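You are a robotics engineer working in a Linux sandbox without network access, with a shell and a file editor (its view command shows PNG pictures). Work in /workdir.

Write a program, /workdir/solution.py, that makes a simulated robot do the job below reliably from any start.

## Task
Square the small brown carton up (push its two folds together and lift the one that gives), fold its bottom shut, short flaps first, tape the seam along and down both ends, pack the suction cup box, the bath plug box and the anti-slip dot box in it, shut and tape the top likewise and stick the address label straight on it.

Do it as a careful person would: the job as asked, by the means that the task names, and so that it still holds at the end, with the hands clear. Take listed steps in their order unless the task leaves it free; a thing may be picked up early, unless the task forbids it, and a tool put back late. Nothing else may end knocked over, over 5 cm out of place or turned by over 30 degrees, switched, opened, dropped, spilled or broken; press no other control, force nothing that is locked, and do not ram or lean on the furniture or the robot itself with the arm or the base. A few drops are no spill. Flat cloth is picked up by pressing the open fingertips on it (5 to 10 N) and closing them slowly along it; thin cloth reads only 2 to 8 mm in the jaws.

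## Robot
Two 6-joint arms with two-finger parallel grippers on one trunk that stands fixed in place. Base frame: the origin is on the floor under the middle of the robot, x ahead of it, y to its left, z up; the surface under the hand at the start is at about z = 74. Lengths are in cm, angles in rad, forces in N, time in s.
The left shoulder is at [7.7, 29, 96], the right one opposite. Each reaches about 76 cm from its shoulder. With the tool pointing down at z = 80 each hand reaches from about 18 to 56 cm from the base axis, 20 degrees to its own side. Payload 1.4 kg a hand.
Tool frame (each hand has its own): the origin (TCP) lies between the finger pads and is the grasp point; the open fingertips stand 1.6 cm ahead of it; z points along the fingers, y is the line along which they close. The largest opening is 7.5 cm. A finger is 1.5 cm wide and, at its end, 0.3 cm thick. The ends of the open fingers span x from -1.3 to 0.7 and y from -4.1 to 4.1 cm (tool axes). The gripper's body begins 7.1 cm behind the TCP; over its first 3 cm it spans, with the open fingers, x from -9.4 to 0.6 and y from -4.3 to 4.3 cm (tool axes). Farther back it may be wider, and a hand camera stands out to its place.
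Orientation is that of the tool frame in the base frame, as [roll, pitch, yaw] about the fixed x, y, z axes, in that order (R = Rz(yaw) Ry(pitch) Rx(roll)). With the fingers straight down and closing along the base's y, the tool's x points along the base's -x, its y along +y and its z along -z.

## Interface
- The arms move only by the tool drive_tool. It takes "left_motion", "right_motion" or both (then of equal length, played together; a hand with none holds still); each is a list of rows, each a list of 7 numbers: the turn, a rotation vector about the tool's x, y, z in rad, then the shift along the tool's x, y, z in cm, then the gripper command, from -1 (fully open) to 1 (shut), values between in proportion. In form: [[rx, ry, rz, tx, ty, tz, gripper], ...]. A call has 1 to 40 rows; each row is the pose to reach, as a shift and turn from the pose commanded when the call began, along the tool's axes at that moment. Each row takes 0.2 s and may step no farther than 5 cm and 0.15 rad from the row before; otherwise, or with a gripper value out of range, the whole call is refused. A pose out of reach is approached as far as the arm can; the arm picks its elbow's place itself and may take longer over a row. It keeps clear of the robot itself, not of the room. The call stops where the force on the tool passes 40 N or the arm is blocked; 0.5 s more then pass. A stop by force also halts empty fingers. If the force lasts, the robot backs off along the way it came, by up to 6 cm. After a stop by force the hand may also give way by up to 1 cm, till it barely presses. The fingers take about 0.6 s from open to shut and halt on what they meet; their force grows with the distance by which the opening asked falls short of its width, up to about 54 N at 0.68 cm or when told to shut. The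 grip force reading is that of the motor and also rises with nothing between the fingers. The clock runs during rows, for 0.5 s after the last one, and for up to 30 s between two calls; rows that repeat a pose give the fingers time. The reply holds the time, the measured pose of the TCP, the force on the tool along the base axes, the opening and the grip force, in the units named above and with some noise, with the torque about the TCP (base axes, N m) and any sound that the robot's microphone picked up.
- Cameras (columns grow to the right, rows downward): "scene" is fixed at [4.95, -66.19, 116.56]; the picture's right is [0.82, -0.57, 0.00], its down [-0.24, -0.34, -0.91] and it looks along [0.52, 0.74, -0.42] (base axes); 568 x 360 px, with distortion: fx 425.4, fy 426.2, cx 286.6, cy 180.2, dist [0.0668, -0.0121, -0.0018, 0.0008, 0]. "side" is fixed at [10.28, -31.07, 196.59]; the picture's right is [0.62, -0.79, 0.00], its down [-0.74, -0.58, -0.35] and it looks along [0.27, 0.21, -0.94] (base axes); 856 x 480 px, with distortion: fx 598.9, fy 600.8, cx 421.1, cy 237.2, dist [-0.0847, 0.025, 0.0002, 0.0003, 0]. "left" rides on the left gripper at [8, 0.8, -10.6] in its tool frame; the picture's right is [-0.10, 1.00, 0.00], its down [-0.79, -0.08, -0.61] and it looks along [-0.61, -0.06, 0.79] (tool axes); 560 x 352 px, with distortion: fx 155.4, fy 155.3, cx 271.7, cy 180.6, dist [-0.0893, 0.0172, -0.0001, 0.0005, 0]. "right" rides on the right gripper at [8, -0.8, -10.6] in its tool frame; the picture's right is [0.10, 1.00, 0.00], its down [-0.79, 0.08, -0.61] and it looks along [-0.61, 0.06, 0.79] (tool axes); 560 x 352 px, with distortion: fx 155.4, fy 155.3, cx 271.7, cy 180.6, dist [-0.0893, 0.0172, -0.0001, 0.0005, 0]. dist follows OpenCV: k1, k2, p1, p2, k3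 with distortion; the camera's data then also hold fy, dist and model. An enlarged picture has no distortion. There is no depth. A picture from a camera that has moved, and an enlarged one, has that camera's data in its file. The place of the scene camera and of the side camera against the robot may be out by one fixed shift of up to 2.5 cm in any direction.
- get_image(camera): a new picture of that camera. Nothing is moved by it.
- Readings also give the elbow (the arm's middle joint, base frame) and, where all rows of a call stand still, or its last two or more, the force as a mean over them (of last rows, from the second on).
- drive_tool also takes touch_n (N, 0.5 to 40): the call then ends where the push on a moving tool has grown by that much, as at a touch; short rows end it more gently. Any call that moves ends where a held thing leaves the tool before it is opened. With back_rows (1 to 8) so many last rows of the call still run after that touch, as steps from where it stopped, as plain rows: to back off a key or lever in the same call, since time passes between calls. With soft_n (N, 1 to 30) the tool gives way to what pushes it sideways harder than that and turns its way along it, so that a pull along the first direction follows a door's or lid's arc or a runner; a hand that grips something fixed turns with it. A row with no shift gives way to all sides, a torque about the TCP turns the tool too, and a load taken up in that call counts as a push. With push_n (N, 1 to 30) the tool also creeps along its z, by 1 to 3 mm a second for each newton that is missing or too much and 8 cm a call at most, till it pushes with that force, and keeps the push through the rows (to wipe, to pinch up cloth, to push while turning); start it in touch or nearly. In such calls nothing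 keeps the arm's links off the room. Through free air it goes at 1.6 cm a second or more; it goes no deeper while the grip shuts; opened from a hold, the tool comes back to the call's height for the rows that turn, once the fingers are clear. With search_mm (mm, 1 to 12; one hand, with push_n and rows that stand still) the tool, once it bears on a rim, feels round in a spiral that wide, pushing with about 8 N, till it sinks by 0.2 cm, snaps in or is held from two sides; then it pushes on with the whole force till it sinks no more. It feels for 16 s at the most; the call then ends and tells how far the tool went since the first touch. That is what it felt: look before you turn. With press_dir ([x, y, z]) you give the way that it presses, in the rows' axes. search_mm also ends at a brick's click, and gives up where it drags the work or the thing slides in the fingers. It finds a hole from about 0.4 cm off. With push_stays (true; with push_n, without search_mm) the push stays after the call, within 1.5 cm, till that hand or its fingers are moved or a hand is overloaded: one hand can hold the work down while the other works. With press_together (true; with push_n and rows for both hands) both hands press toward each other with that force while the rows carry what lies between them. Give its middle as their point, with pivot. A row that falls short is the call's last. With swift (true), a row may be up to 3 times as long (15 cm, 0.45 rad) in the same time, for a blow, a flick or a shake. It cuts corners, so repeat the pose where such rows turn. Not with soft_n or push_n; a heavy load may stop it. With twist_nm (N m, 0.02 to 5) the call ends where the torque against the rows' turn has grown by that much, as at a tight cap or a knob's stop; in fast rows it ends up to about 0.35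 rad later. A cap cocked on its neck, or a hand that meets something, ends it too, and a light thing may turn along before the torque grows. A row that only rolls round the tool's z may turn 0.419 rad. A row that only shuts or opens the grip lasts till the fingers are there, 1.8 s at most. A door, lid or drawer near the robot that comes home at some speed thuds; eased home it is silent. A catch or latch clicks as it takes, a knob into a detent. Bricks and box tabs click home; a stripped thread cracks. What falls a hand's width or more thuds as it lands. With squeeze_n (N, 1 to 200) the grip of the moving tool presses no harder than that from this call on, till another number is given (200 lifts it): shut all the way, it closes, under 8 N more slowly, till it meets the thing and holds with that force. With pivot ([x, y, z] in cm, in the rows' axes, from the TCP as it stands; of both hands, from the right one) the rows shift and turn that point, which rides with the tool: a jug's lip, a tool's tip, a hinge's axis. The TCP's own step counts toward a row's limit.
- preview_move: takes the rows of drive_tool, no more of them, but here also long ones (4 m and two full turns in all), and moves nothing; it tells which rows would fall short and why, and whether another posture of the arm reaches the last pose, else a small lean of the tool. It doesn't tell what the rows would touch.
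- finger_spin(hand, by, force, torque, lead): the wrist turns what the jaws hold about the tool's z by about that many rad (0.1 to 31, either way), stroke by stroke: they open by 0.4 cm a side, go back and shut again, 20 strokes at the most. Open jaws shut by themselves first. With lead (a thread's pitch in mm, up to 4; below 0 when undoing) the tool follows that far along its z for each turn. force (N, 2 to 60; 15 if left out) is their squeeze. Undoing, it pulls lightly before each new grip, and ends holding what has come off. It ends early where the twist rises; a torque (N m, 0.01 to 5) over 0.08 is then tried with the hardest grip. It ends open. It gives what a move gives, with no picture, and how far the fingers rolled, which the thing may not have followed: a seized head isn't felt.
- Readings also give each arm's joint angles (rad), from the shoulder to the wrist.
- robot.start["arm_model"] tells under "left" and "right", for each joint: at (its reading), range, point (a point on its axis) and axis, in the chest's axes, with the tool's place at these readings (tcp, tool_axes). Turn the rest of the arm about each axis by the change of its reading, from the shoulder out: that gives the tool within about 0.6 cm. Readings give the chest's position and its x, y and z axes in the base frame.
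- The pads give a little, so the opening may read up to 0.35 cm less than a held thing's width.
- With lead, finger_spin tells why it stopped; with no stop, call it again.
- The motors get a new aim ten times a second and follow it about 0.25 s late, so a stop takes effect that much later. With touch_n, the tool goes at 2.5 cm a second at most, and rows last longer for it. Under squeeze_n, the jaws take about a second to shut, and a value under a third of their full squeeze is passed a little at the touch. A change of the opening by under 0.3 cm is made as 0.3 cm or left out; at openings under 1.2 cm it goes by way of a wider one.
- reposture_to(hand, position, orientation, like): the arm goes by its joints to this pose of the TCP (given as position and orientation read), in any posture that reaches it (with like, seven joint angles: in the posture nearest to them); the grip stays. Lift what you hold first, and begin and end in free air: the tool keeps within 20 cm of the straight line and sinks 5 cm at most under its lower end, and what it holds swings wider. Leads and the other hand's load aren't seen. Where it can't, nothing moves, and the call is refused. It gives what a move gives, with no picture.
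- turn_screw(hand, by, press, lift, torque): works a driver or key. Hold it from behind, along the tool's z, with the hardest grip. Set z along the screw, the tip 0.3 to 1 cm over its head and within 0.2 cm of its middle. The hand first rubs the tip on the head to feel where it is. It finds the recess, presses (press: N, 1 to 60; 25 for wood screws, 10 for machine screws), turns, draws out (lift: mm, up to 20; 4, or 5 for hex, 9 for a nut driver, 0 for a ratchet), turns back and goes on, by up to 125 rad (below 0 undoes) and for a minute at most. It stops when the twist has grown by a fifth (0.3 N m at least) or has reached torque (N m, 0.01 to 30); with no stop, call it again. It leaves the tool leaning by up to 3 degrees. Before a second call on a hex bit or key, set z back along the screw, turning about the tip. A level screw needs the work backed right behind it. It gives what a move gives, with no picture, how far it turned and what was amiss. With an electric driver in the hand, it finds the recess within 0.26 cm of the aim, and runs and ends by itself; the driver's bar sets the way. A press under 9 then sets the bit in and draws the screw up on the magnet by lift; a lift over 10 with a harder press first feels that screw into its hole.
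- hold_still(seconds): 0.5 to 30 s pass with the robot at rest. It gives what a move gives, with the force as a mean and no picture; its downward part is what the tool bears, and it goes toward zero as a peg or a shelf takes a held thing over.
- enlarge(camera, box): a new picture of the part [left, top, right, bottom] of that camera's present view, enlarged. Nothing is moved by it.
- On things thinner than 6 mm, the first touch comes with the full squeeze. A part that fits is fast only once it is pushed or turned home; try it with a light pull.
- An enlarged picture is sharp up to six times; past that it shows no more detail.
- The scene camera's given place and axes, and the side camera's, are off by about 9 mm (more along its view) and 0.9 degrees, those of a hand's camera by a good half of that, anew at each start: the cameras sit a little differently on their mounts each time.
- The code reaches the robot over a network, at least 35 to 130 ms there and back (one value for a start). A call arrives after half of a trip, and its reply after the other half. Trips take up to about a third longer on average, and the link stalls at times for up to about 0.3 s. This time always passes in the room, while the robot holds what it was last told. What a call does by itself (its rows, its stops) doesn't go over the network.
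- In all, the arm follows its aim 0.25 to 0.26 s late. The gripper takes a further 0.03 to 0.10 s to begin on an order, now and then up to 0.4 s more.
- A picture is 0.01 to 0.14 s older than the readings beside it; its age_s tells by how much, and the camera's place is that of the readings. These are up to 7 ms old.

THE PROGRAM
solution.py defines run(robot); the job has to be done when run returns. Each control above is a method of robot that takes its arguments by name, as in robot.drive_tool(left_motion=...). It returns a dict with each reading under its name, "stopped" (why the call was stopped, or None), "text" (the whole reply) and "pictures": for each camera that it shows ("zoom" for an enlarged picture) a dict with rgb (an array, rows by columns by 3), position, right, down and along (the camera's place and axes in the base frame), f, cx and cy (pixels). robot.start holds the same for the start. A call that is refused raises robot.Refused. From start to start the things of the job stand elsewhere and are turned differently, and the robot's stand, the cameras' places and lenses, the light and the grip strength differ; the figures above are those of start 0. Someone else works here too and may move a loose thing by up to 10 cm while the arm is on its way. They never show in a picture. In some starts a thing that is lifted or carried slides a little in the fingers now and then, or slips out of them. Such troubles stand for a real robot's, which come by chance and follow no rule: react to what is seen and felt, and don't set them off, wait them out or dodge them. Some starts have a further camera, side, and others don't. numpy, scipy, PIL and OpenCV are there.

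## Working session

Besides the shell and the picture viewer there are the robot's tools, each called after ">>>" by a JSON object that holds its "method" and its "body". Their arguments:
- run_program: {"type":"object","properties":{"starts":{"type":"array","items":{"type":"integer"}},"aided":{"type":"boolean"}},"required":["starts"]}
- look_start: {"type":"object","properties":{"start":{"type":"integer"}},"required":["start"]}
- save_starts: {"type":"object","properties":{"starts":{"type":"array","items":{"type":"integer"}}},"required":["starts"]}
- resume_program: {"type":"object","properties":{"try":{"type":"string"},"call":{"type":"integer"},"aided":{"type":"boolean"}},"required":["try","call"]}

Start 0 reads:
time: 0.0
left_position: [30.33, 13.67, 99.31]
left_orientation: [3.119, -0.014, 3.138]
left_ft_force: [-1.0, 0.8, -0.1]
left_wrist_torque: [0.05, 0.01, 0.01]
left_finger_gap: 7.5
left_grip_force: 0.0
left_joint angles: [0.524, 0.246, 0.0, 1.499, 1.421, 1.583, 0.52]
left_elbow: [13.3, 25.79, 121.61]
right_position: [26.26, -7.08, 99.44]
right_orientation: [3.126, 0.001, -3.138]
right_ft_force: [-0.5, -0.3, 0.6]
right_wrist_torque: [0.01, -0.01, 0.02]
right_finger_gap: 7.5
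right_grip_force: 0.0
right_joint angles: [0.744, 0.239, 0.0, 1.501, 1.391, 1.56, 0.74]
right_elbow: [12.01, -24.41, 121.7]
chest position: [0.01, -0.0, 96.01]
chest axes: [[1.0, -0.0004, 0.0], [0.0004, 1.0, 0.0], [0.0, 0.0, 1.0]]
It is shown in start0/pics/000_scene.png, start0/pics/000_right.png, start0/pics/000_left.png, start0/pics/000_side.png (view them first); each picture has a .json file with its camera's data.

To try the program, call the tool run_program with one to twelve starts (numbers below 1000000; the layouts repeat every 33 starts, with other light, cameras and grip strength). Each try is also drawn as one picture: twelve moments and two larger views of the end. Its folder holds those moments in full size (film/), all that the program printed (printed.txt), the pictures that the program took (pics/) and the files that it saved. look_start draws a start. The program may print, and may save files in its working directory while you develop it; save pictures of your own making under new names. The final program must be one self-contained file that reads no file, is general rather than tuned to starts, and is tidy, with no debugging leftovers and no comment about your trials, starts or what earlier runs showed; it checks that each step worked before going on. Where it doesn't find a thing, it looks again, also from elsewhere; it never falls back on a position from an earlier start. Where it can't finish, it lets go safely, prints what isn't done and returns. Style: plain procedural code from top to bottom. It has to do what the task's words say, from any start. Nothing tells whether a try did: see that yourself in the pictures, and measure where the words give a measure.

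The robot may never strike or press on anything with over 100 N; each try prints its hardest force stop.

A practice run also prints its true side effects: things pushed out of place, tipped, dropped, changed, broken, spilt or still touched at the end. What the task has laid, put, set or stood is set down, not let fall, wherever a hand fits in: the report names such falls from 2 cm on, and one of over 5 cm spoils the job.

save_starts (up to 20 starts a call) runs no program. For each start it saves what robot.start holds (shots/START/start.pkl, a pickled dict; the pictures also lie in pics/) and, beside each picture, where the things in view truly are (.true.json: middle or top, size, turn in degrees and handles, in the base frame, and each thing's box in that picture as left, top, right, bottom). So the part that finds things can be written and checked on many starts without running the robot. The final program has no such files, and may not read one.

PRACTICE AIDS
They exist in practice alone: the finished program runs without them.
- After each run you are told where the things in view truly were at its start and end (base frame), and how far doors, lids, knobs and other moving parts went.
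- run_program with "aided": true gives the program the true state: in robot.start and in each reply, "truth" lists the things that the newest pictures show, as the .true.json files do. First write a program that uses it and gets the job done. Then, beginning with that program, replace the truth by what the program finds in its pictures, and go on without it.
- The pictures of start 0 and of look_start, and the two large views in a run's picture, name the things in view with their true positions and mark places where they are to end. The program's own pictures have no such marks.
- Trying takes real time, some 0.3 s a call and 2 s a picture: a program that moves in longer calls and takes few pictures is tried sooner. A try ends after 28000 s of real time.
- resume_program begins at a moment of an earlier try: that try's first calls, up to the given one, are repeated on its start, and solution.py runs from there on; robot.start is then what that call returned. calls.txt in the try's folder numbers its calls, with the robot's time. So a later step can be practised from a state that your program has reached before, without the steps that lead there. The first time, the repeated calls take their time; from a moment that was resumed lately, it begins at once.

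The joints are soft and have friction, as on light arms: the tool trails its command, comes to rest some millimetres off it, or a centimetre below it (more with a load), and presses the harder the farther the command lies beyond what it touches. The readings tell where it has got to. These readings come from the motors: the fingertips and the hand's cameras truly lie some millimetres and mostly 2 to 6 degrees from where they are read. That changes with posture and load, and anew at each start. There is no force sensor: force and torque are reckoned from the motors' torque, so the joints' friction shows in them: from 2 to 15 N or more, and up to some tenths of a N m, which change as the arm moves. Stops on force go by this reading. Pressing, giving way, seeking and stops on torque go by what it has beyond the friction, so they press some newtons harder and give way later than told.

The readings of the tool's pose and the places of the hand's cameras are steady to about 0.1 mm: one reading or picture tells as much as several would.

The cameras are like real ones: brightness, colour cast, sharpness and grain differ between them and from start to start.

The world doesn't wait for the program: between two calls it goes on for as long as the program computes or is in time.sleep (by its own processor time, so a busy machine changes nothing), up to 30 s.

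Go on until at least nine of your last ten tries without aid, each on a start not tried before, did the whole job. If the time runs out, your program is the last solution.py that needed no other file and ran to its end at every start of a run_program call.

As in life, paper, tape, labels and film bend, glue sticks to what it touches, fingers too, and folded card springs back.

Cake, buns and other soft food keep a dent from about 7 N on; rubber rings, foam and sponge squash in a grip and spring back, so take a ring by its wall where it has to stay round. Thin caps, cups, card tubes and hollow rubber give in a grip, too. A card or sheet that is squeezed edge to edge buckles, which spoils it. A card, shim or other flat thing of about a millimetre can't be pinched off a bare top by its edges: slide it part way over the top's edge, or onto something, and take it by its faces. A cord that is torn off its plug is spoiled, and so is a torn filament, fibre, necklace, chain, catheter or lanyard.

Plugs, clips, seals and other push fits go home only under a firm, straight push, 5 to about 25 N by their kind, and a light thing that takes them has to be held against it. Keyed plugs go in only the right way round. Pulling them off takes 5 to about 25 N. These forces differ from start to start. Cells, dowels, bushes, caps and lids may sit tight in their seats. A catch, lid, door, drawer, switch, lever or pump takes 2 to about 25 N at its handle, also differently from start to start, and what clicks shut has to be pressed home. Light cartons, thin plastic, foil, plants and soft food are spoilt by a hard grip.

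```bash
cd /workdir; ls -laR . | head -50; nproc; free -g; python3 -c "import cv2, scipy, numpy; print(cv2.__version__, scipy.__version__, numpy.__version__)"; for f in start0/pics/*.json; do echo $f; cat $f; echo; done
```

```text
.:
total 16
drwxr-xr-x  4 agent agent 4096 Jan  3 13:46 .
drwxr-xr-x 22 root  root  4096 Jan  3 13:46 ..
drwxr-xr-x  2 agent agent 4096 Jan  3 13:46 pics
drwxr-xr-x  3 agent agent 4096 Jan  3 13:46 start0

./pics:
total 8
drwxr-xr-x 2 agent agent 4096 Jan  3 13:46 .
drwxr-xr-x 4 agent agent 4096 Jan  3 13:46 ..

./start0:
total 12
drwxr-xr-x 3 agent agent 4096 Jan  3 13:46 .
drwxr-xr-x 4 agent agent 4096 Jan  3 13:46 ..
drwxr-xr-x 2 agent agent 4096 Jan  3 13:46 pics

./start0/pics:
total 1376
drwxr-xr-x 2 agent agent   4096 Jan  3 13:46 .
drwxr-xr-x 3 agent agent   4096 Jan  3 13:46 ..
-rw-r--r-- 1 agent agent    275 Jan  1  1970 000_left.json
-rw-r--r-- 1 agent agent 245057 Jan  1  1970 000_left.png
-rw-r--r-- 1 agent agent    274 Jan  1  1970 000_right.json
-rw-r--r-- 1 agent agent 238065 Jan  1  1970 000_right.png
-rw-r--r-- 1 agent agent    274 Jan  1  1970 000_scene.json
-rw-r--r-- 1 agent agent 295733 Jan  1  1970 000_scene.png
-rw-r--r-- 1 agent agent    273 Jan  1  1970 000_side.json
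-rw-r--r-- 1 agent agent 595884 Jan  1  1970 000_side.png
2
               total        used        free      shared  buff/cache   available
Mem:               3           0           3           0           0           3
Swap:              0           0           0
4.12.0 1.16.1 2.3.5
start0/pics/000_left.json
{"position": [22.56, 14.21, 109.99], "right": [0.1015, 0.9946, 0.0225], "down": [0.7957, -0.0947, 0.5983], "along": [0.5972, -0.0428, -0.801], "f": 155.4, "cx": 271.7, "cy": 180.6, "fy": 155.3, "dist": [-0.0893, 0.0172, -0.0001, 0.0005, 0], "model": "radial", "age_s": 0.048}
start0/pics/000_right.json
{"position": [18.41, -8.09, 110.0], "right": [-0.1015, 0.9947, 0.0175], "down": [0.7856, 0.0694, 0.6148], "along": [0.6103, 0.0761, -0.7885], "f": 155.4, "cx": 271.7, "cy": 180.6, "fy": 155.3, "dist": [-0.0893, 0.0172, -0.0001, 0.0005, 0], "model": "radial", "age_s": 0.024}
start0/pics/000_scene.json
{"position": [4.95, -66.19, 116.56], "right": [0.8205, -0.5716, 0.0], "down": [-0.2396, -0.344, -0.9079], "along": [0.5189, 0.7449, -0.4193], "f": 425.4, "cx": 286.6, "cy": 180.2, "fy": 426.2, "dist": [0.0668, -0.0121, -0.0018, 0.0008, 0], "model": "radial", "age_s": 0.097}
start0/pics/000_side.json
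{"position": [10.28, -31.07, 196.59], "right": [0.6153, -0.7883, 0.0], "down": [-0.7392, -0.577, -0.3474], "along": [0.2739, 0.2138, -0.9377], "f": 598.9, "cx": 421.1, "cy": 237.2, "fy": 600.8, "dist": [-0.0847, 0.025, 0.0002, 0.0003, 0], "model": "radial", "age_s": 0.055}
```

View /workdir/start0/pics/000_scene.png

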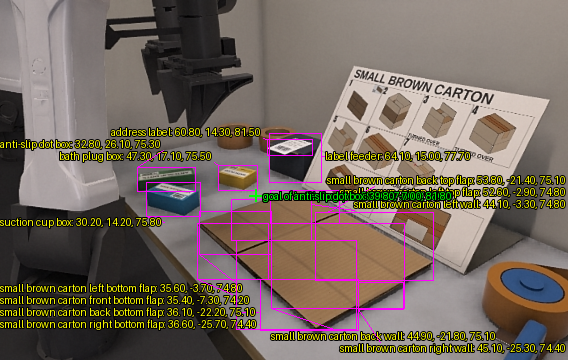

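View /workdir/start0/pics/000_side.png

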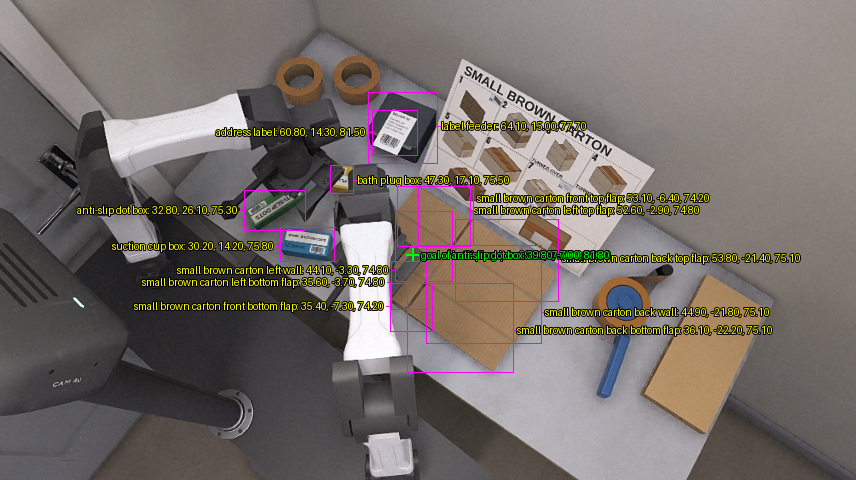

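View /workdir/start0/pics/000_left.png

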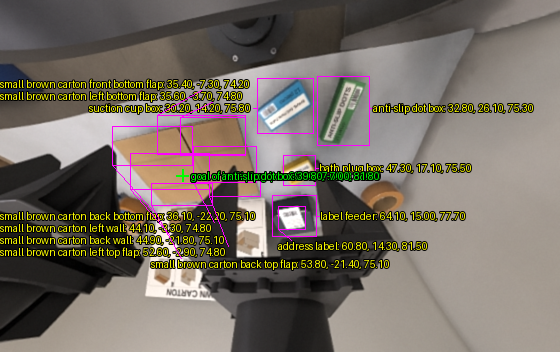

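View /workdir/start0/pics/000_right.png

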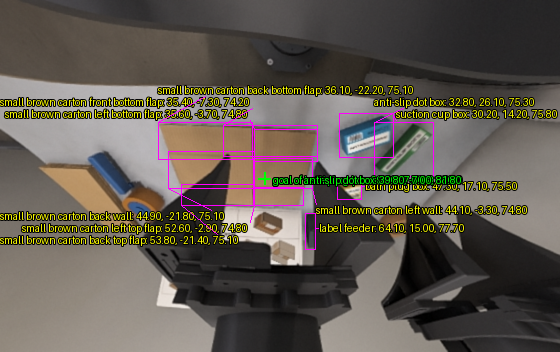

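>>> {"method": "save_starts", "body": {"starts": [0,1,2,3,4,5,6,7,8,9,10,11]}}

```text
shots/0: start.pkl, pics/000_scene.true.json, pics/000_right.true.json, pics/000_left.true.json, pics/000_side.true.json
shots/1: start.pkl, pics/000_scene.true.json, pics/000_right.true.json, pics/000_left.true.json, pics/000_side.true.json
shots/2: start.pkl, pics/000_scene.true.json, pics/000_right.true.json, pics/000_left.true.json, pics/000_side.true.json
shots/3: start.pkl, pics/000_scene.true.json, pics/000_right.true.json, pics/000_left.true.json, pics/000_side.true.json
shots/4: start.pkl, pics/000_scene.true.json, pics/000_right.true.json, pics/000_left.true.json, pics/000_side.true.json
shots/5: start.pkl, pics/000_scene.true.json, pics/000_right.true.json, pics/000_left.true.json, pics/000_side.true.json
shots/6: start.pkl, pics/000_scene.true.json, pics/000_right.true.json, pics/000_left.true.json, pics/000_side.true.json
shots/7: start.pkl, pics/000_scene.true.json, pics/000_right.true.json, pics/000_left.true.json, pics/000_side.true.json
shots/8: start.pkl, pics/000_scene.true.json, pics/000_right.true.json, pics/000_left.true.json, pics/000_side.true.json
shots/9: start.pkl, pics/000_scene.true.json, pics/000_right.true.json, pics/000_left.true.json, pics/000_side.true.json
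shots/10: start.pkl, pics/000_scene.true.json, pics/000_right.true.json, pics/000_left.true.json, pics/000_side.true.json
shots/11: start.pkl, pics/000_scene.true.json, pics/000_right.true.json, pics/000_left.true.json, pics/000_side.true.json
```

```bash
cd /workdir; ls shots/0 shots/0/pics; python3 -c "
import json,pickle
d=json.load(open('shots/0/pics/000_side.true.json'))
for x in (d if isinstance(d,list) else [d]): print(json.dumps(x))
s=pickle.load(open('shots/0/start.pkl','rb'))
for k,v in s.items():
    if k=='pictures':
        for c,p in v.items(): print(c,{a:(b if a!='rgb' else b.shape) for a,b in p.items()})
    else: print(k,v)
"
```

```text
shots/0:
pics
start.pkl

shots/0/pics:
000_left.json
000_left.png
000_left.true.json
000_right.json
000_right.png
000_right.true.json
000_scene.json
000_scene.png
000_scene.true.json
000_side.json
000_side.png
000_side.true.json
{"time_s": 0.0, "things": [{"name": "suction cup box", "centre": [30.2, 14.2, 75.8], "size": [10.0, 5.2, 3.6], "yaw": -61.0, "tilt": 0, "foot_top_z": [74.0, 77.6], "box": [280, 227, 334, 261]}, {"name": "small brown carton inside", "top": [39.8, -7.0, 81.8], "size": [20.8, 13.8], "yaw": -87.0}, {"name": "bath plug box", "centre": [47.3, 17.1, 75.5], "size": [7.5, 5.5, 3.0], "yaw": 116.0, "tilt": 0, "foot_top_z": [74.0, 77.0], "box": [330, 165, 353, 193]}, {"name": "anti-slip dot box", "centre": [32.8, 26.1, 75.3], "size": [13.0, 4.5, 2.6], "yaw": 164.0, "tilt": 0, "foot_top_z": [74.0, 76.6], "box": [244, 190, 305, 230]}, {"name": "address label", "centre": [60.8, 14.3, 81.5], "size": [6.0, 10.0, 0.0], "yaw": -78.0, "tilt": 0, "foot_top_z": [81.4, 81.6], "box": [372, 110, 417, 155]}, {"name": "small brown carton left bottom flap", "centre": [35.6, -3.7, 74.8], "handles": [[32.7, -6.3, 74.9]], "moves":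 "turns", "axis": [0.05, -1.0, 0.03], "pivot": [39.4, -3.6, 74.8], "now": 0.0, "shut_open": [90.0, 0.0], "box": [391, 261, 426, 309]}, {"name": "small brown carton front bottom flap", "centre": [35.4, -7.3, 74.2], "handles": [[32.2, -3.8, 74.2]], "moves": "turns", "axis": [-0.05, 1.0, 0.0], "pivot": [39.2, -7.1, 74.2], "now": 0.0, "shut_open": [90.0, 0.0], "box": [390, 283, 432, 331]}, {"name": "small brown carton back bottom flap", "centre": [36.1, -22.2, 75.1], "handles": [[33.3, -25.9, 75.1]], "moves": "turns", "axis": [0.05, -1.0, 0.0], "pivot": [39.9, -22.1, 75.1], "now": 0.0, "shut_open": [90.0, 0.0], "box": [407, 283, 513, 372]}, {"name": "small brown carton left wall", "centre": [44.1, -3.3, 74.8], "moves": "turns", "axis": [-1.0, -0.05, 0.0], "pivot": [44.4, -10.8, 74.9], "now": 2.0, "shut_open": [90.0, 0.0], "box": [395, 211, 452, 281]}, {"name": "small brown carton right bottom flap", "centre": [36.6, -25.7, 74.4], "handles": [[33.5, -23.5, 74.4]], "moves": "turns", "axis": [-0.05, 1.0, -0.03], "pivot": [40.4, -25.5, 74.4], "now": -0.0, "shut_open": [90.0, 0.0]}, {"name": "small brown carton back wall", "centre": [44.9, -21.8, 75.1], "moves": "turns", "axis": [-1.0, -0.05, 0.0], "pivot": [45.5, -32.8, 74.9], "now": 178.0, "shut_open": [90.0, 0.0], "box": [426, 245, 541, 343]}, {"name": "small brown carton right wall", "centre": [45.1, -25.3, 74.4], "moves": "turns", "axis": [-1.0, -0.05, 0.0], "pivot": [44.8, -17.8, 74.3], "now": 2.0, "shut_open": [90.0, 0.0]}, {"name": "small brown carton left top flap", "centre": [52.6, -2.9, 74.8], "handles": [[55.5, -2.8, 74.8]], "moves": "turns", "axis": [-0.05, 1.0, -0.03], "pivot": [48.7, -3.1, 74.8], "now": 0.0, "shut_open": [90.0, 0.0], "box": [397, 186, 470, 246]}, {"name": "small brown carton front top flap", "centre":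 [53.1, -6.4, 74.2], "handles": [[56.1, -6.3, 74.2]], "moves": "turns", "axis": [0.05, -1.0, 0.0], "pivot": [49.3, -6.6, 74.2], "now": 0.0, "shut_open": [90.0, 0.0], "box": [418, 186, 473, 245]}, {"name": "small brown carton back top flap", "centre": [53.8, -21.4, 75.1], "handles": [[56.8, -21.3, 75.1]], "moves": "turns", "axis": [-0.05, 1.0, 0.0], "pivot": [50.0, -21.6, 75.1], "now": 0.0, "shut_open": [90.0, 0.0], "box": [455, 219, 558, 301]}, {"name": "label feeder", "centre": [64.1, 15.0, 77.7], "size": [12.0, 11.8, 7.5], "yaw": -78.0, "tilt": 0, "foot_top_z": [74.0, 81.5], "box": [368, 92, 437, 163]}]}
stopped None
text time: 0.0
left_position: [30.33, 13.67, 99.31]
left_orientation: [3.119, -0.014, 3.138]
left_ft_force: [-1.0, 0.8, -0.1]
left_wrist_torque: [0.05, 0.01, 0.01]
left_finger_gap: 7.5
left_grip_force: 0.0
left_joint angles: [0.524, 0.246, 0.0, 1.499, 1.421, 1.583, 0.52]
left_elbow: [13.3, 25.79, 121.61]
right_position: [26.26, -7.08, 99.44]
right_orientation: [3.126, 0.001, -3.138]
right_ft_force: [-0.5, -0.3, 0.6]
right_wrist_torque: [0.01, -0.01, 0.02]
right_finger_gap: 7.5
right_grip_force: 0.0
right_joint angles: [0.744, 0.239, 0.0, 1.501, 1.391, 1.56, 0.74]
right_elbow: [12.01, -24.41, 121.7]
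chest position: [0.01, -0.0, 96.01]
chest axes: [[1.0, -0.0004, 0.0], [0.0004, 1.0, 0.0], [0.0, 0.0, 1.0]]
time 0.0
left_position [30.33, 13.67, 99.31]
left_orientation [3.119, -0.014, 3.138]
left_ft_force [-1.0, 0.8, -0.1]
left_wrist_torque [0.05, 0.01, 0.01]
left_finger_gap 7.5
left_grip_force 0.0
left_joint angles [0.524, 0.246, 0.0, 1.499, 1.421, 1.583, 0.52]
left_elbow [13.3, 25.79, 121.61]
right_position [26.26, -7.08, 99.44]
right_orientation [3.126, 0.001, -3.138]
right_ft_force [-0.5, -0.3, 0.6]
right_wrist_torque [0.01, -0.01, 0.02]
right_finger_gap 7.5
right_grip_force 0.0
right_joint angles [0.744, 0.239, 0.0, 1.501, 1.391, 1.56, 0.74]
right_elbow [12.01, -24.41, 121.7]
chest position [0.01, -0.0, 96.01]
chest axes [[1.0, -0.0004, 0.0], [0.0004, 1.0, 0.0], [0.0, 0.0, 1.0]]
scene {'position': array([  4.95, -66.19, 116.56]), 'right': array([ 0.8205, -0.5716,  0.    ]), 'down': array([-0.2396, -0.344 , -0.9079]), 'along': array([ 0.5189,  0.7449, -0.4193]), 'f': 425.4, 'cx': 286.6, 'cy': 180.2, 'fy': 426.2, 'dist': array([ 0.0668, -0.0121, -0.0018,  0.0008,  0.    ]), 'model': 'radial', 'age_s': 0.097, 'rgb': (360, 568, 3)}
right {'position': array([ 18.41,  -8.09, 110.  ]), 'right': array([-0.1015,  0.9947,  0.0175]), 'down': array([0.7856, 0.0694, 0.6148]), 'along': array([ 0.6103,  0.0761, -0.7885]), 'f': 155.4, 'cx': 271.7, 'cy': 180.6, 'fy': 155.3, 'dist': array([-0.0893,  0.0172, -0.0001,  0.0005,  0.    ]), 'model': 'radial', 'age_s': 0.024, 'rgb': (352, 560, 3)}
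left {'position': array([ 22.56,  14.21, 109.99]), 'right': array([0.1015, 0.9946, 0.0225]), 'down': array([ 0.7957, -0.0947,  0.5983]), 'along': array([ 0.5972, -0.0428, -0.801 ]), 'f': 155.4, 'cx': 271.7, 'cy': 180.6, 'fy': 155.3, 'dist': array([-0.0893,  0.0172, -0.0001,  0.0005,  0.    ]), 'model': 'radial', 'age_s': 0.048, 'rgb': (352, 560, 3)}
side {'position': array([ 10.28, -31.07, 196.59]), 'right': array([ 0.6153, -0.7883,  0.    ]), 'down': array([-0.7392, -0.577 , -0.3474]), 'along': array([ 0.2739,  0.2138, -0.9377]), 'f': 598.9, 'cx': 421.1, 'cy': 237.2, 'fy': 600.8, 'dist': array([-0.0847,  0.025 ,  0.0002,  0.0003,  0.    ]), 'model': 'radial', 'age_s': 0.055, 'rgb': (480, 856, 3)}
arm_model {'left': {'at': [0.52325, 0.24609, 0.0, 1.49889, 1.41983, 1.58301, 0.52028], 'range': [[-2.58309, 3.01942], [-1.53589, 2.05949], [0.0, 0.0], [0.03491, 3.05433], [-1.53589, 1.53589], [0.03491, 3.10669], [-2.05949, 2.05949]], 'point': [[6.0, 30.0, -4.09], [7.73, 29.0, 0.0], [7.73, 29.0, 0.0], [13.3, 25.79, 25.6], [35.1, 13.21, 27.27], [38.38, 11.32, 19.78], [34.91, 13.38, 16.34]], 'axis': [[0.0, 0.0, -1.0], [0.4997, 0.8662, 0.0], [0.0, 0.0, 0.0], [0.4997, 0.8662, 0.0], [0.4997, 0.8662, 0.0], [0.866, -0.4995, -0.0232], [0.014, -0.0222, 0.9997]], 'slides': [False, False, False, False, False, False, False], 'tcp': [30.32, 13.68, 3.31], 'tool_axes': [[-0.9999, 0.0029, 0.014], [0.0032, 0.9998, 0.0222], [-0.014, 0.0222, -0.9997]]}, 'right': {'at': [0.74403, 0.23841, 0.0, 1.50029, 1.39068, 1.56085, 0.7395], 'range': [[-2.58309, 3.01942], [-1.53589, 2.05949], [0.0, 0.0], [0.03491, 3.05433], [-1.53589, 1.53589], [0.03491, 3.10669], [-2.05949, 2.05949]], 'point': [[6.0, -30.0, -4.09], [7.47, -28.64, 0.0], [7.47, -28.64, 0.0], [12.06, -24.42, 25.65], [30.57, -7.38, 27.48], [33.54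, -4.65, 20.12], [30.64, -7.27, 16.55]], 'axis': [[0.0, 0.0, 1.0], [-0.6773, 0.7357, 0.0], [0.0, 0.0, 0.0], [-0.6773, 0.7357, 0.0], [-0.6773, 0.7357, 0.0], [-0.7357, -0.6772, -0.0122], [0.0022, 0.0156, -0.9999]], 'slides': [False, False, False, False, False, False, False], 'tcp': [26.27, -7.08, 3.44], 'tool_axes': [[-1.0, -0.0046, -0.0023], [-0.0046, 0.9999, 0.0156], [0.0022, 0.0156, -0.9999]]}}
```

>>> {"method": "save_starts", "body": {"starts": [12,13,14,15,16,17,18,19,20,21,22,23,24,25,26,27,28,29,30,31]}}

```text
shots/12: start.pkl, pics/000_scene.true.json, pics/000_right.true.json, pics/000_left.true.json, pics/000_side.true.json
shots/13: start.pkl, pics/000_scene.true.json, pics/000_right.true.json, pics/000_left.true.json, pics/000_side.true.json
shots/14: start.pkl, pics/000_scene.true.json, pics/000_right.true.json, pics/000_left.true.json, pics/000_side.true.json
shots/15: start.pkl, pics/000_scene.true.json, pics/000_right.true.json, pics/000_left.true.json, pics/000_side.true.json
shots/16: start.pkl, pics/000_scene.true.json, pics/000_right.true.json, pics/000_left.true.json, pics/000_side.true.json
shots/17: start.pkl, pics/000_scene.true.json, pics/000_right.true.json, pics/000_left.true.json, pics/000_side.true.json
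shots/18: start.pkl, pics/000_scene.true.json, pics/000_right.true.json, pics/000_left.true.json, pics/000_side.true.json
shots/19: start.pkl, pics/000_scene.true.json, pics/000_right.true.json, pics/000_left.true.json, pics/000_side.true.json
shots/20: start.pkl, pics/000_scene.true.json, pics/000_right.true.json, pics/000_left.true.json, pics/000_side.true.json
shots/21: start.pkl, pics/000_scene.true.json, pics/000_right.true.json, pics/000_left.true.json, pics/000_side.true.json
shots/22: start.pkl, pics/000_scene.true.json, pics/000_right.true.json, pics/000_left.true.json, pics/000_side.true.json
shots/23: start.pkl, pics/000_scene.true.json, pics/000_right.true.json, pics/000_left.true.json, pics/000_side.true.json
shots/24: start.pkl, pics/000_scene.true.json, pics/000_right.true.json, pics/000_left.true.json, pics/000_side.true.json
shots/25: start.pkl, pics/000_scene.true.json, pics/000_right.true.json, pics/000_left.true.json, pics/000_side.true.json
shots/26: start.pkl, pics/000_scene.true.json, pics/000_right.true.json, pics/000_left.true.json, pics/000_side.true.json
shots/27: start.pkl, pics/000_scene.true.json, pics/000_right.true.json, pics/000_left.true.json, pics/000_side.true.json
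shots/28: start.pkl, pics/000_scene.true.json, pics/000_right.true.json, pics/000_left.true.json, pics/000_side.true.json
shots/29: start.pkl, pics/000_scene.true.json, pics/000_right.true.json, pics/000_left.true.json, pics/000_side.true.json
shots/30: start.pkl, pics/000_scene.true.json, pics/000_right.true.json, pics/000_left.true.json, pics/000_side.true.json
shots/31: start.pkl, pics/000_scene.true.json, pics/000_right.true.json, pics/000_left.true.json, pics/000_side.true.json
```

```bash
cd /workdir; cat > dump.py <<'E'
import json,pickle,glob,numpy as np,cv2,os
def truth(n):
    T={}
    for f in glob.glob(f'shots/{n}/pics/*.true.json'):
        for t in json.load(open(f))['things']: T[t['name']]=t
    return T
if __name__=='__main__':
  for n in range(32):
    s=pickle.load(open(f'shots/{n}/start.pkl','rb'))
    T=truth(n)
    print('---',n,[c for c in s if isinstance(s[c],dict) and 'rgb' in s[c]], s['left_position'],s['right_position'],s['scene']['position'],s['scene']['rgb'].shape, s['left']['rgb'].shape,round(s['left']['f']))
    for k,t in T.items():
        if 'flap' in k or 'wall' in k: continue
        print('   ',k,t.get('centre',t.get('top')),t['size'],t['yaw'])
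E
python3 dump.py
```

```text
Traceback (most recent call last):
  File "/workdir/dump.py", line 11, in <module>
    print('---',n,[c for c in s if isinstance(s[c],dict) and 'rgb' in s[c]], s['left_position'],s['right_position'],s['scene']['position'],s['scene']['rgb'].shape, s['left']['rgb'].shape,round(s['left']['f']))
                                                                                                                    ~^^^^^^^^^
KeyError: 'scene'
```

```bash
cd /workdir; mkdir -p v; python3 -c "
import pickle,cv2,numpy as np
for g in range(4):
  ims=[]
  for n in range(g*8,g*8+8):
    s=pickle.load(open(f'shots/{n}/start.pkl','rb'))
    im=s['side']['rgb'] if 'side' in s else s['scene']['rgb']
    im=cv2.resize(im,(856,480)).copy(); cv2.putText(im,str(n),(10,30),0,1,(255,255,0),2)
    ims.append(im)
  cv2.imwrite(f'v/side{g}.png',np.vstack([np.hstack(ims[i:i+2]) for i in range(0,8,2)])[:,:,::-1])
"
```

```text
Traceback (most recent call last):
  File "<string>", line 7, in <module>
    im=s['side']['rgb'] if 'side' in s else s['scene']['rgb']
                                            ~^^^^^^^^^
KeyError: 'scene'
```

```bash
cd /workdir; sed -i "s/\[c for c in s if.*round(s\['left'\]\['f'\]))/list(s['pictures']),s['left_position'],s['right_position'],s['pictures']['scene']['position'],s['pictures']['scene']['rgb'].shape,s['pictures']['left']['rgb'].shape,round(s['pictures']['left']['f']))/" dump.py; python3 dump.py
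```

```text
--- 0 ['scene', 'right', 'left', 'side'] [30.33, 13.67, 99.31] [26.26, -7.08, 99.44] [  4.95 -66.19 116.56] (360, 568, 3) (352, 560, 3) 155
    suction cup box [30.2, 14.2, 75.8] [10.0, 5.2, 3.6] -61.0
    small brown carton inside [39.8, -7.0, 81.8] [20.8, 13.8] -87.0
    bath plug box [47.3, 17.1, 75.5] [7.5, 5.5, 3.0] 116.0
    anti-slip dot box [32.8, 26.1, 75.3] [13.0, 4.5, 2.6] 164.0
    address label [60.8, 14.3, 81.5] [6.0, 10.0, 0.0] -78.0
    label feeder [64.1, 15.0, 77.7] [12.0, 11.8, 7.5] -78.0
--- 1 ['scene', 'right', 'left', 'side'] [27.37, 28.81, 100.55] [27.19, 0.39, 95.75] [ 39.18  -9.23 169.48] (360, 568, 3) (352, 560, 3) 155
    suction cup box [36.8, 41.9, 75.8] [10.0, 5.2, 3.6] -62.0
    small brown carton inside [39.5, 13.2, 81.8] [20.8, 13.8] -50.0
    bath plug box [23.5, 46.1, 75.5] [7.5, 5.5, 3.0] 48.0
    anti-slip dot box [26.0, 30.5, 75.3] [13.0, 4.5, 2.6] -86.0
    address label [49.9, 45.3, 81.5] [6.0, 10.0, 0.0] -48.0
    label feeder [52.3, 47.5, 77.7] [12.0, 11.8, 7.5] -48.0
--- 2 ['scene', 'right', 'left', 'side'] [27.31, 28.43, 100.18] [27.21, 0.53, 98.33] [ 44.47 -60.4  107.06] (360, 568, 3) (352, 560, 3) 155
    suction cup box [23.5, 34.5, 75.8] [10.0, 5.2, 3.6] 117.0
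    small brown carton inside [43.4, 14.8, 81.8] [20.8, 13.8] -54.0
    bath plug box [35.6, 35.3, 75.5] [7.5, 5.5, 3.0] 142.0
    anti-slip dot box [23.1, 54.2, 75.3] [13.0, 4.5, 2.6] 54.0
    address label [44.2, 45.6, 81.5] [6.0, 10.0, 0.0] -30.0
    label feeder [45.9, 48.5, 77.7] [12.0, 11.8, 7.5] -30.0
--- 3 ['scene', 'right', 'left', 'side'] [30.76, 13.41, 95.56] [31.88, -10.0, 95.66] [ 10.12 -71.17 110.58] (360, 568, 3) (352, 560, 3) 155
    suction cup box [35.8, 9.6, 75.8] [10.0, 5.2, 3.6] 148.0
    small brown carton inside [46.9, -8.0, 81.8] [20.8, 13.8] -91.0
    bath plug box [50.8, 10.2, 75.5] [7.5, 5.5, 3.0] 12.0
    anti-slip dot box [37.9, 26.4, 75.3] [13.0, 4.5, 2.6] 142.0
    address label [64.6, 13.1, 81.5] [6.0, 10.0, 0.0] -91.0
--- 4 ['scene', 'right', 'left', 'side'] [36.61, 26.34, 95.6] [32.57, -8.07, 95.55] [ -1.64 -61.46 104.39] (360, 568, 3) (352, 560, 3) 155
    small brown carton [47.3, -4.9, 74.2] [22.0, 10.1, 0.4] -99.0
    suction cup box [38.0, 22.9, 75.8] [10.0, 5.2, 3.6] 35.0
    small brown carton inside [42.9, -4.2, 81.8] [20.8, 13.8] -99.0
    bath plug box [54.8, 29.9, 75.5] [7.5, 5.5, 3.0] -126.0
    anti-slip dot box [34.6, 39.7, 75.3] [13.0, 4.5, 2.6] 34.0
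    address label [67.3, 22.6, 81.5] [6.0, 10.0, 0.0] -103.0
--- 5 ['scene', 'right', 'left', 'side'] [15.74, 53.76, 100.16] [27.25, 0.33, 95.71] [ 37.76 -59.71 106.54] (360, 568, 3) (352, 560, 3) 155
    suction cup box [28.8, 26.1, 75.8] [10.0, 5.2, 3.6] 138.0
    small brown carton inside [47.0, 23.1, 81.8] [20.8, 13.8] -63.0
    bath plug box [34.3, 36.9, 75.5] [7.5, 5.5, 3.0] 14.0
    anti-slip dot box [22.4, 60.5, 75.3] [13.0, 4.5, 2.6] -77.0
    address label [44.4, 48.9, 81.5] [6.0, 10.0, 0.0] -30.0
    spare tape roll [43.1, 71.2, 76.4] [11.0, 11.0, 4.8] -134.0
    label feeder [46.0, 51.8, 77.7] [12.0, 11.8, 7.5] -30.0
--- 6 ['scene', 'right', 'left', 'side'] [32.02, 23.32, 101.2] [27.02, -3.32, 95.65] [ -4.42 -98.88 117.88] (360, 568, 3) (352, 560, 3) 155
    suction cup box [27.3, 21.3, 75.8] [10.0, 5.2, 3.6] -141.0
    small brown carton inside [40.8, -1.4, 81.8] [20.8, 13.8] -83.0
    bath plug box [32.0, 32.1, 75.5] [7.5, 5.5, 3.0] 3.0
    anti-slip dot box [45.2, 37.6, 75.3] [13.0, 4.5, 2.6] 112.0
    address label [55.5, 21.9, 81.5] [6.0, 10.0, 0.0] -83.0
    label feeder [58.8, 22.3, 77.7] [12.0, 11.8, 7.5] -83.0
--- 7 ['scene', 'right', 'left', 'side'] [31.05, 12.33, 95.59] [30.7, -12.89, 95.61] [-35.65 -82.11 136.49] (360, 568, 3) (352, 560, 3) 155
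    suction cup box [58.8, 19.8, 75.8] [10.0, 5.2, 3.6] 174.0
    small brown carton inside [43.3, -15.8, 81.8] [20.8, 13.8] -96.0
    bath plug box [53.3, 7.2, 75.5] [7.5, 5.5, 3.0] 154.0
    anti-slip dot box [41.0, 26.1, 75.3] [13.0, 4.5, 2.6] -57.0
    address label [62.8, 3.6, 81.5] [6.0, 10.0, 0.0] -96.0Traceback (most recent call last):
  File "/workdir/dump.py", line 14, in <module>
    print('   ',k,t.get('centre',t.get('top')),t['size'],t['yaw'])
                                               ~^^^^^^^^
KeyError: 'size'
```

```bash
cd /workdir; mkdir -p v; python3 -c "
import pickle,cv2,numpy as np
for g in range(4):
  ims=[]
  for n in range(g*8,g*8+8):
    s=pickle.load(open(f'shots/{n}/start.pkl','rb'))['pictures']
    im=s['side']['rgb'] if 'side' in s else s['scene']['rgb']
    im=cv2.resize(im,(856,480)).copy(); cv2.putText(im,str(n),(10,30),0,1,(255,255,0),2)
    ims.append(im)
  cv2.imwrite(f'v/side{g}.png',np.vstack([np.hstack(ims[i:i+2]) for i in range(0,8,2)])[:,:,::-1])
"
```

```text
(no output)
```

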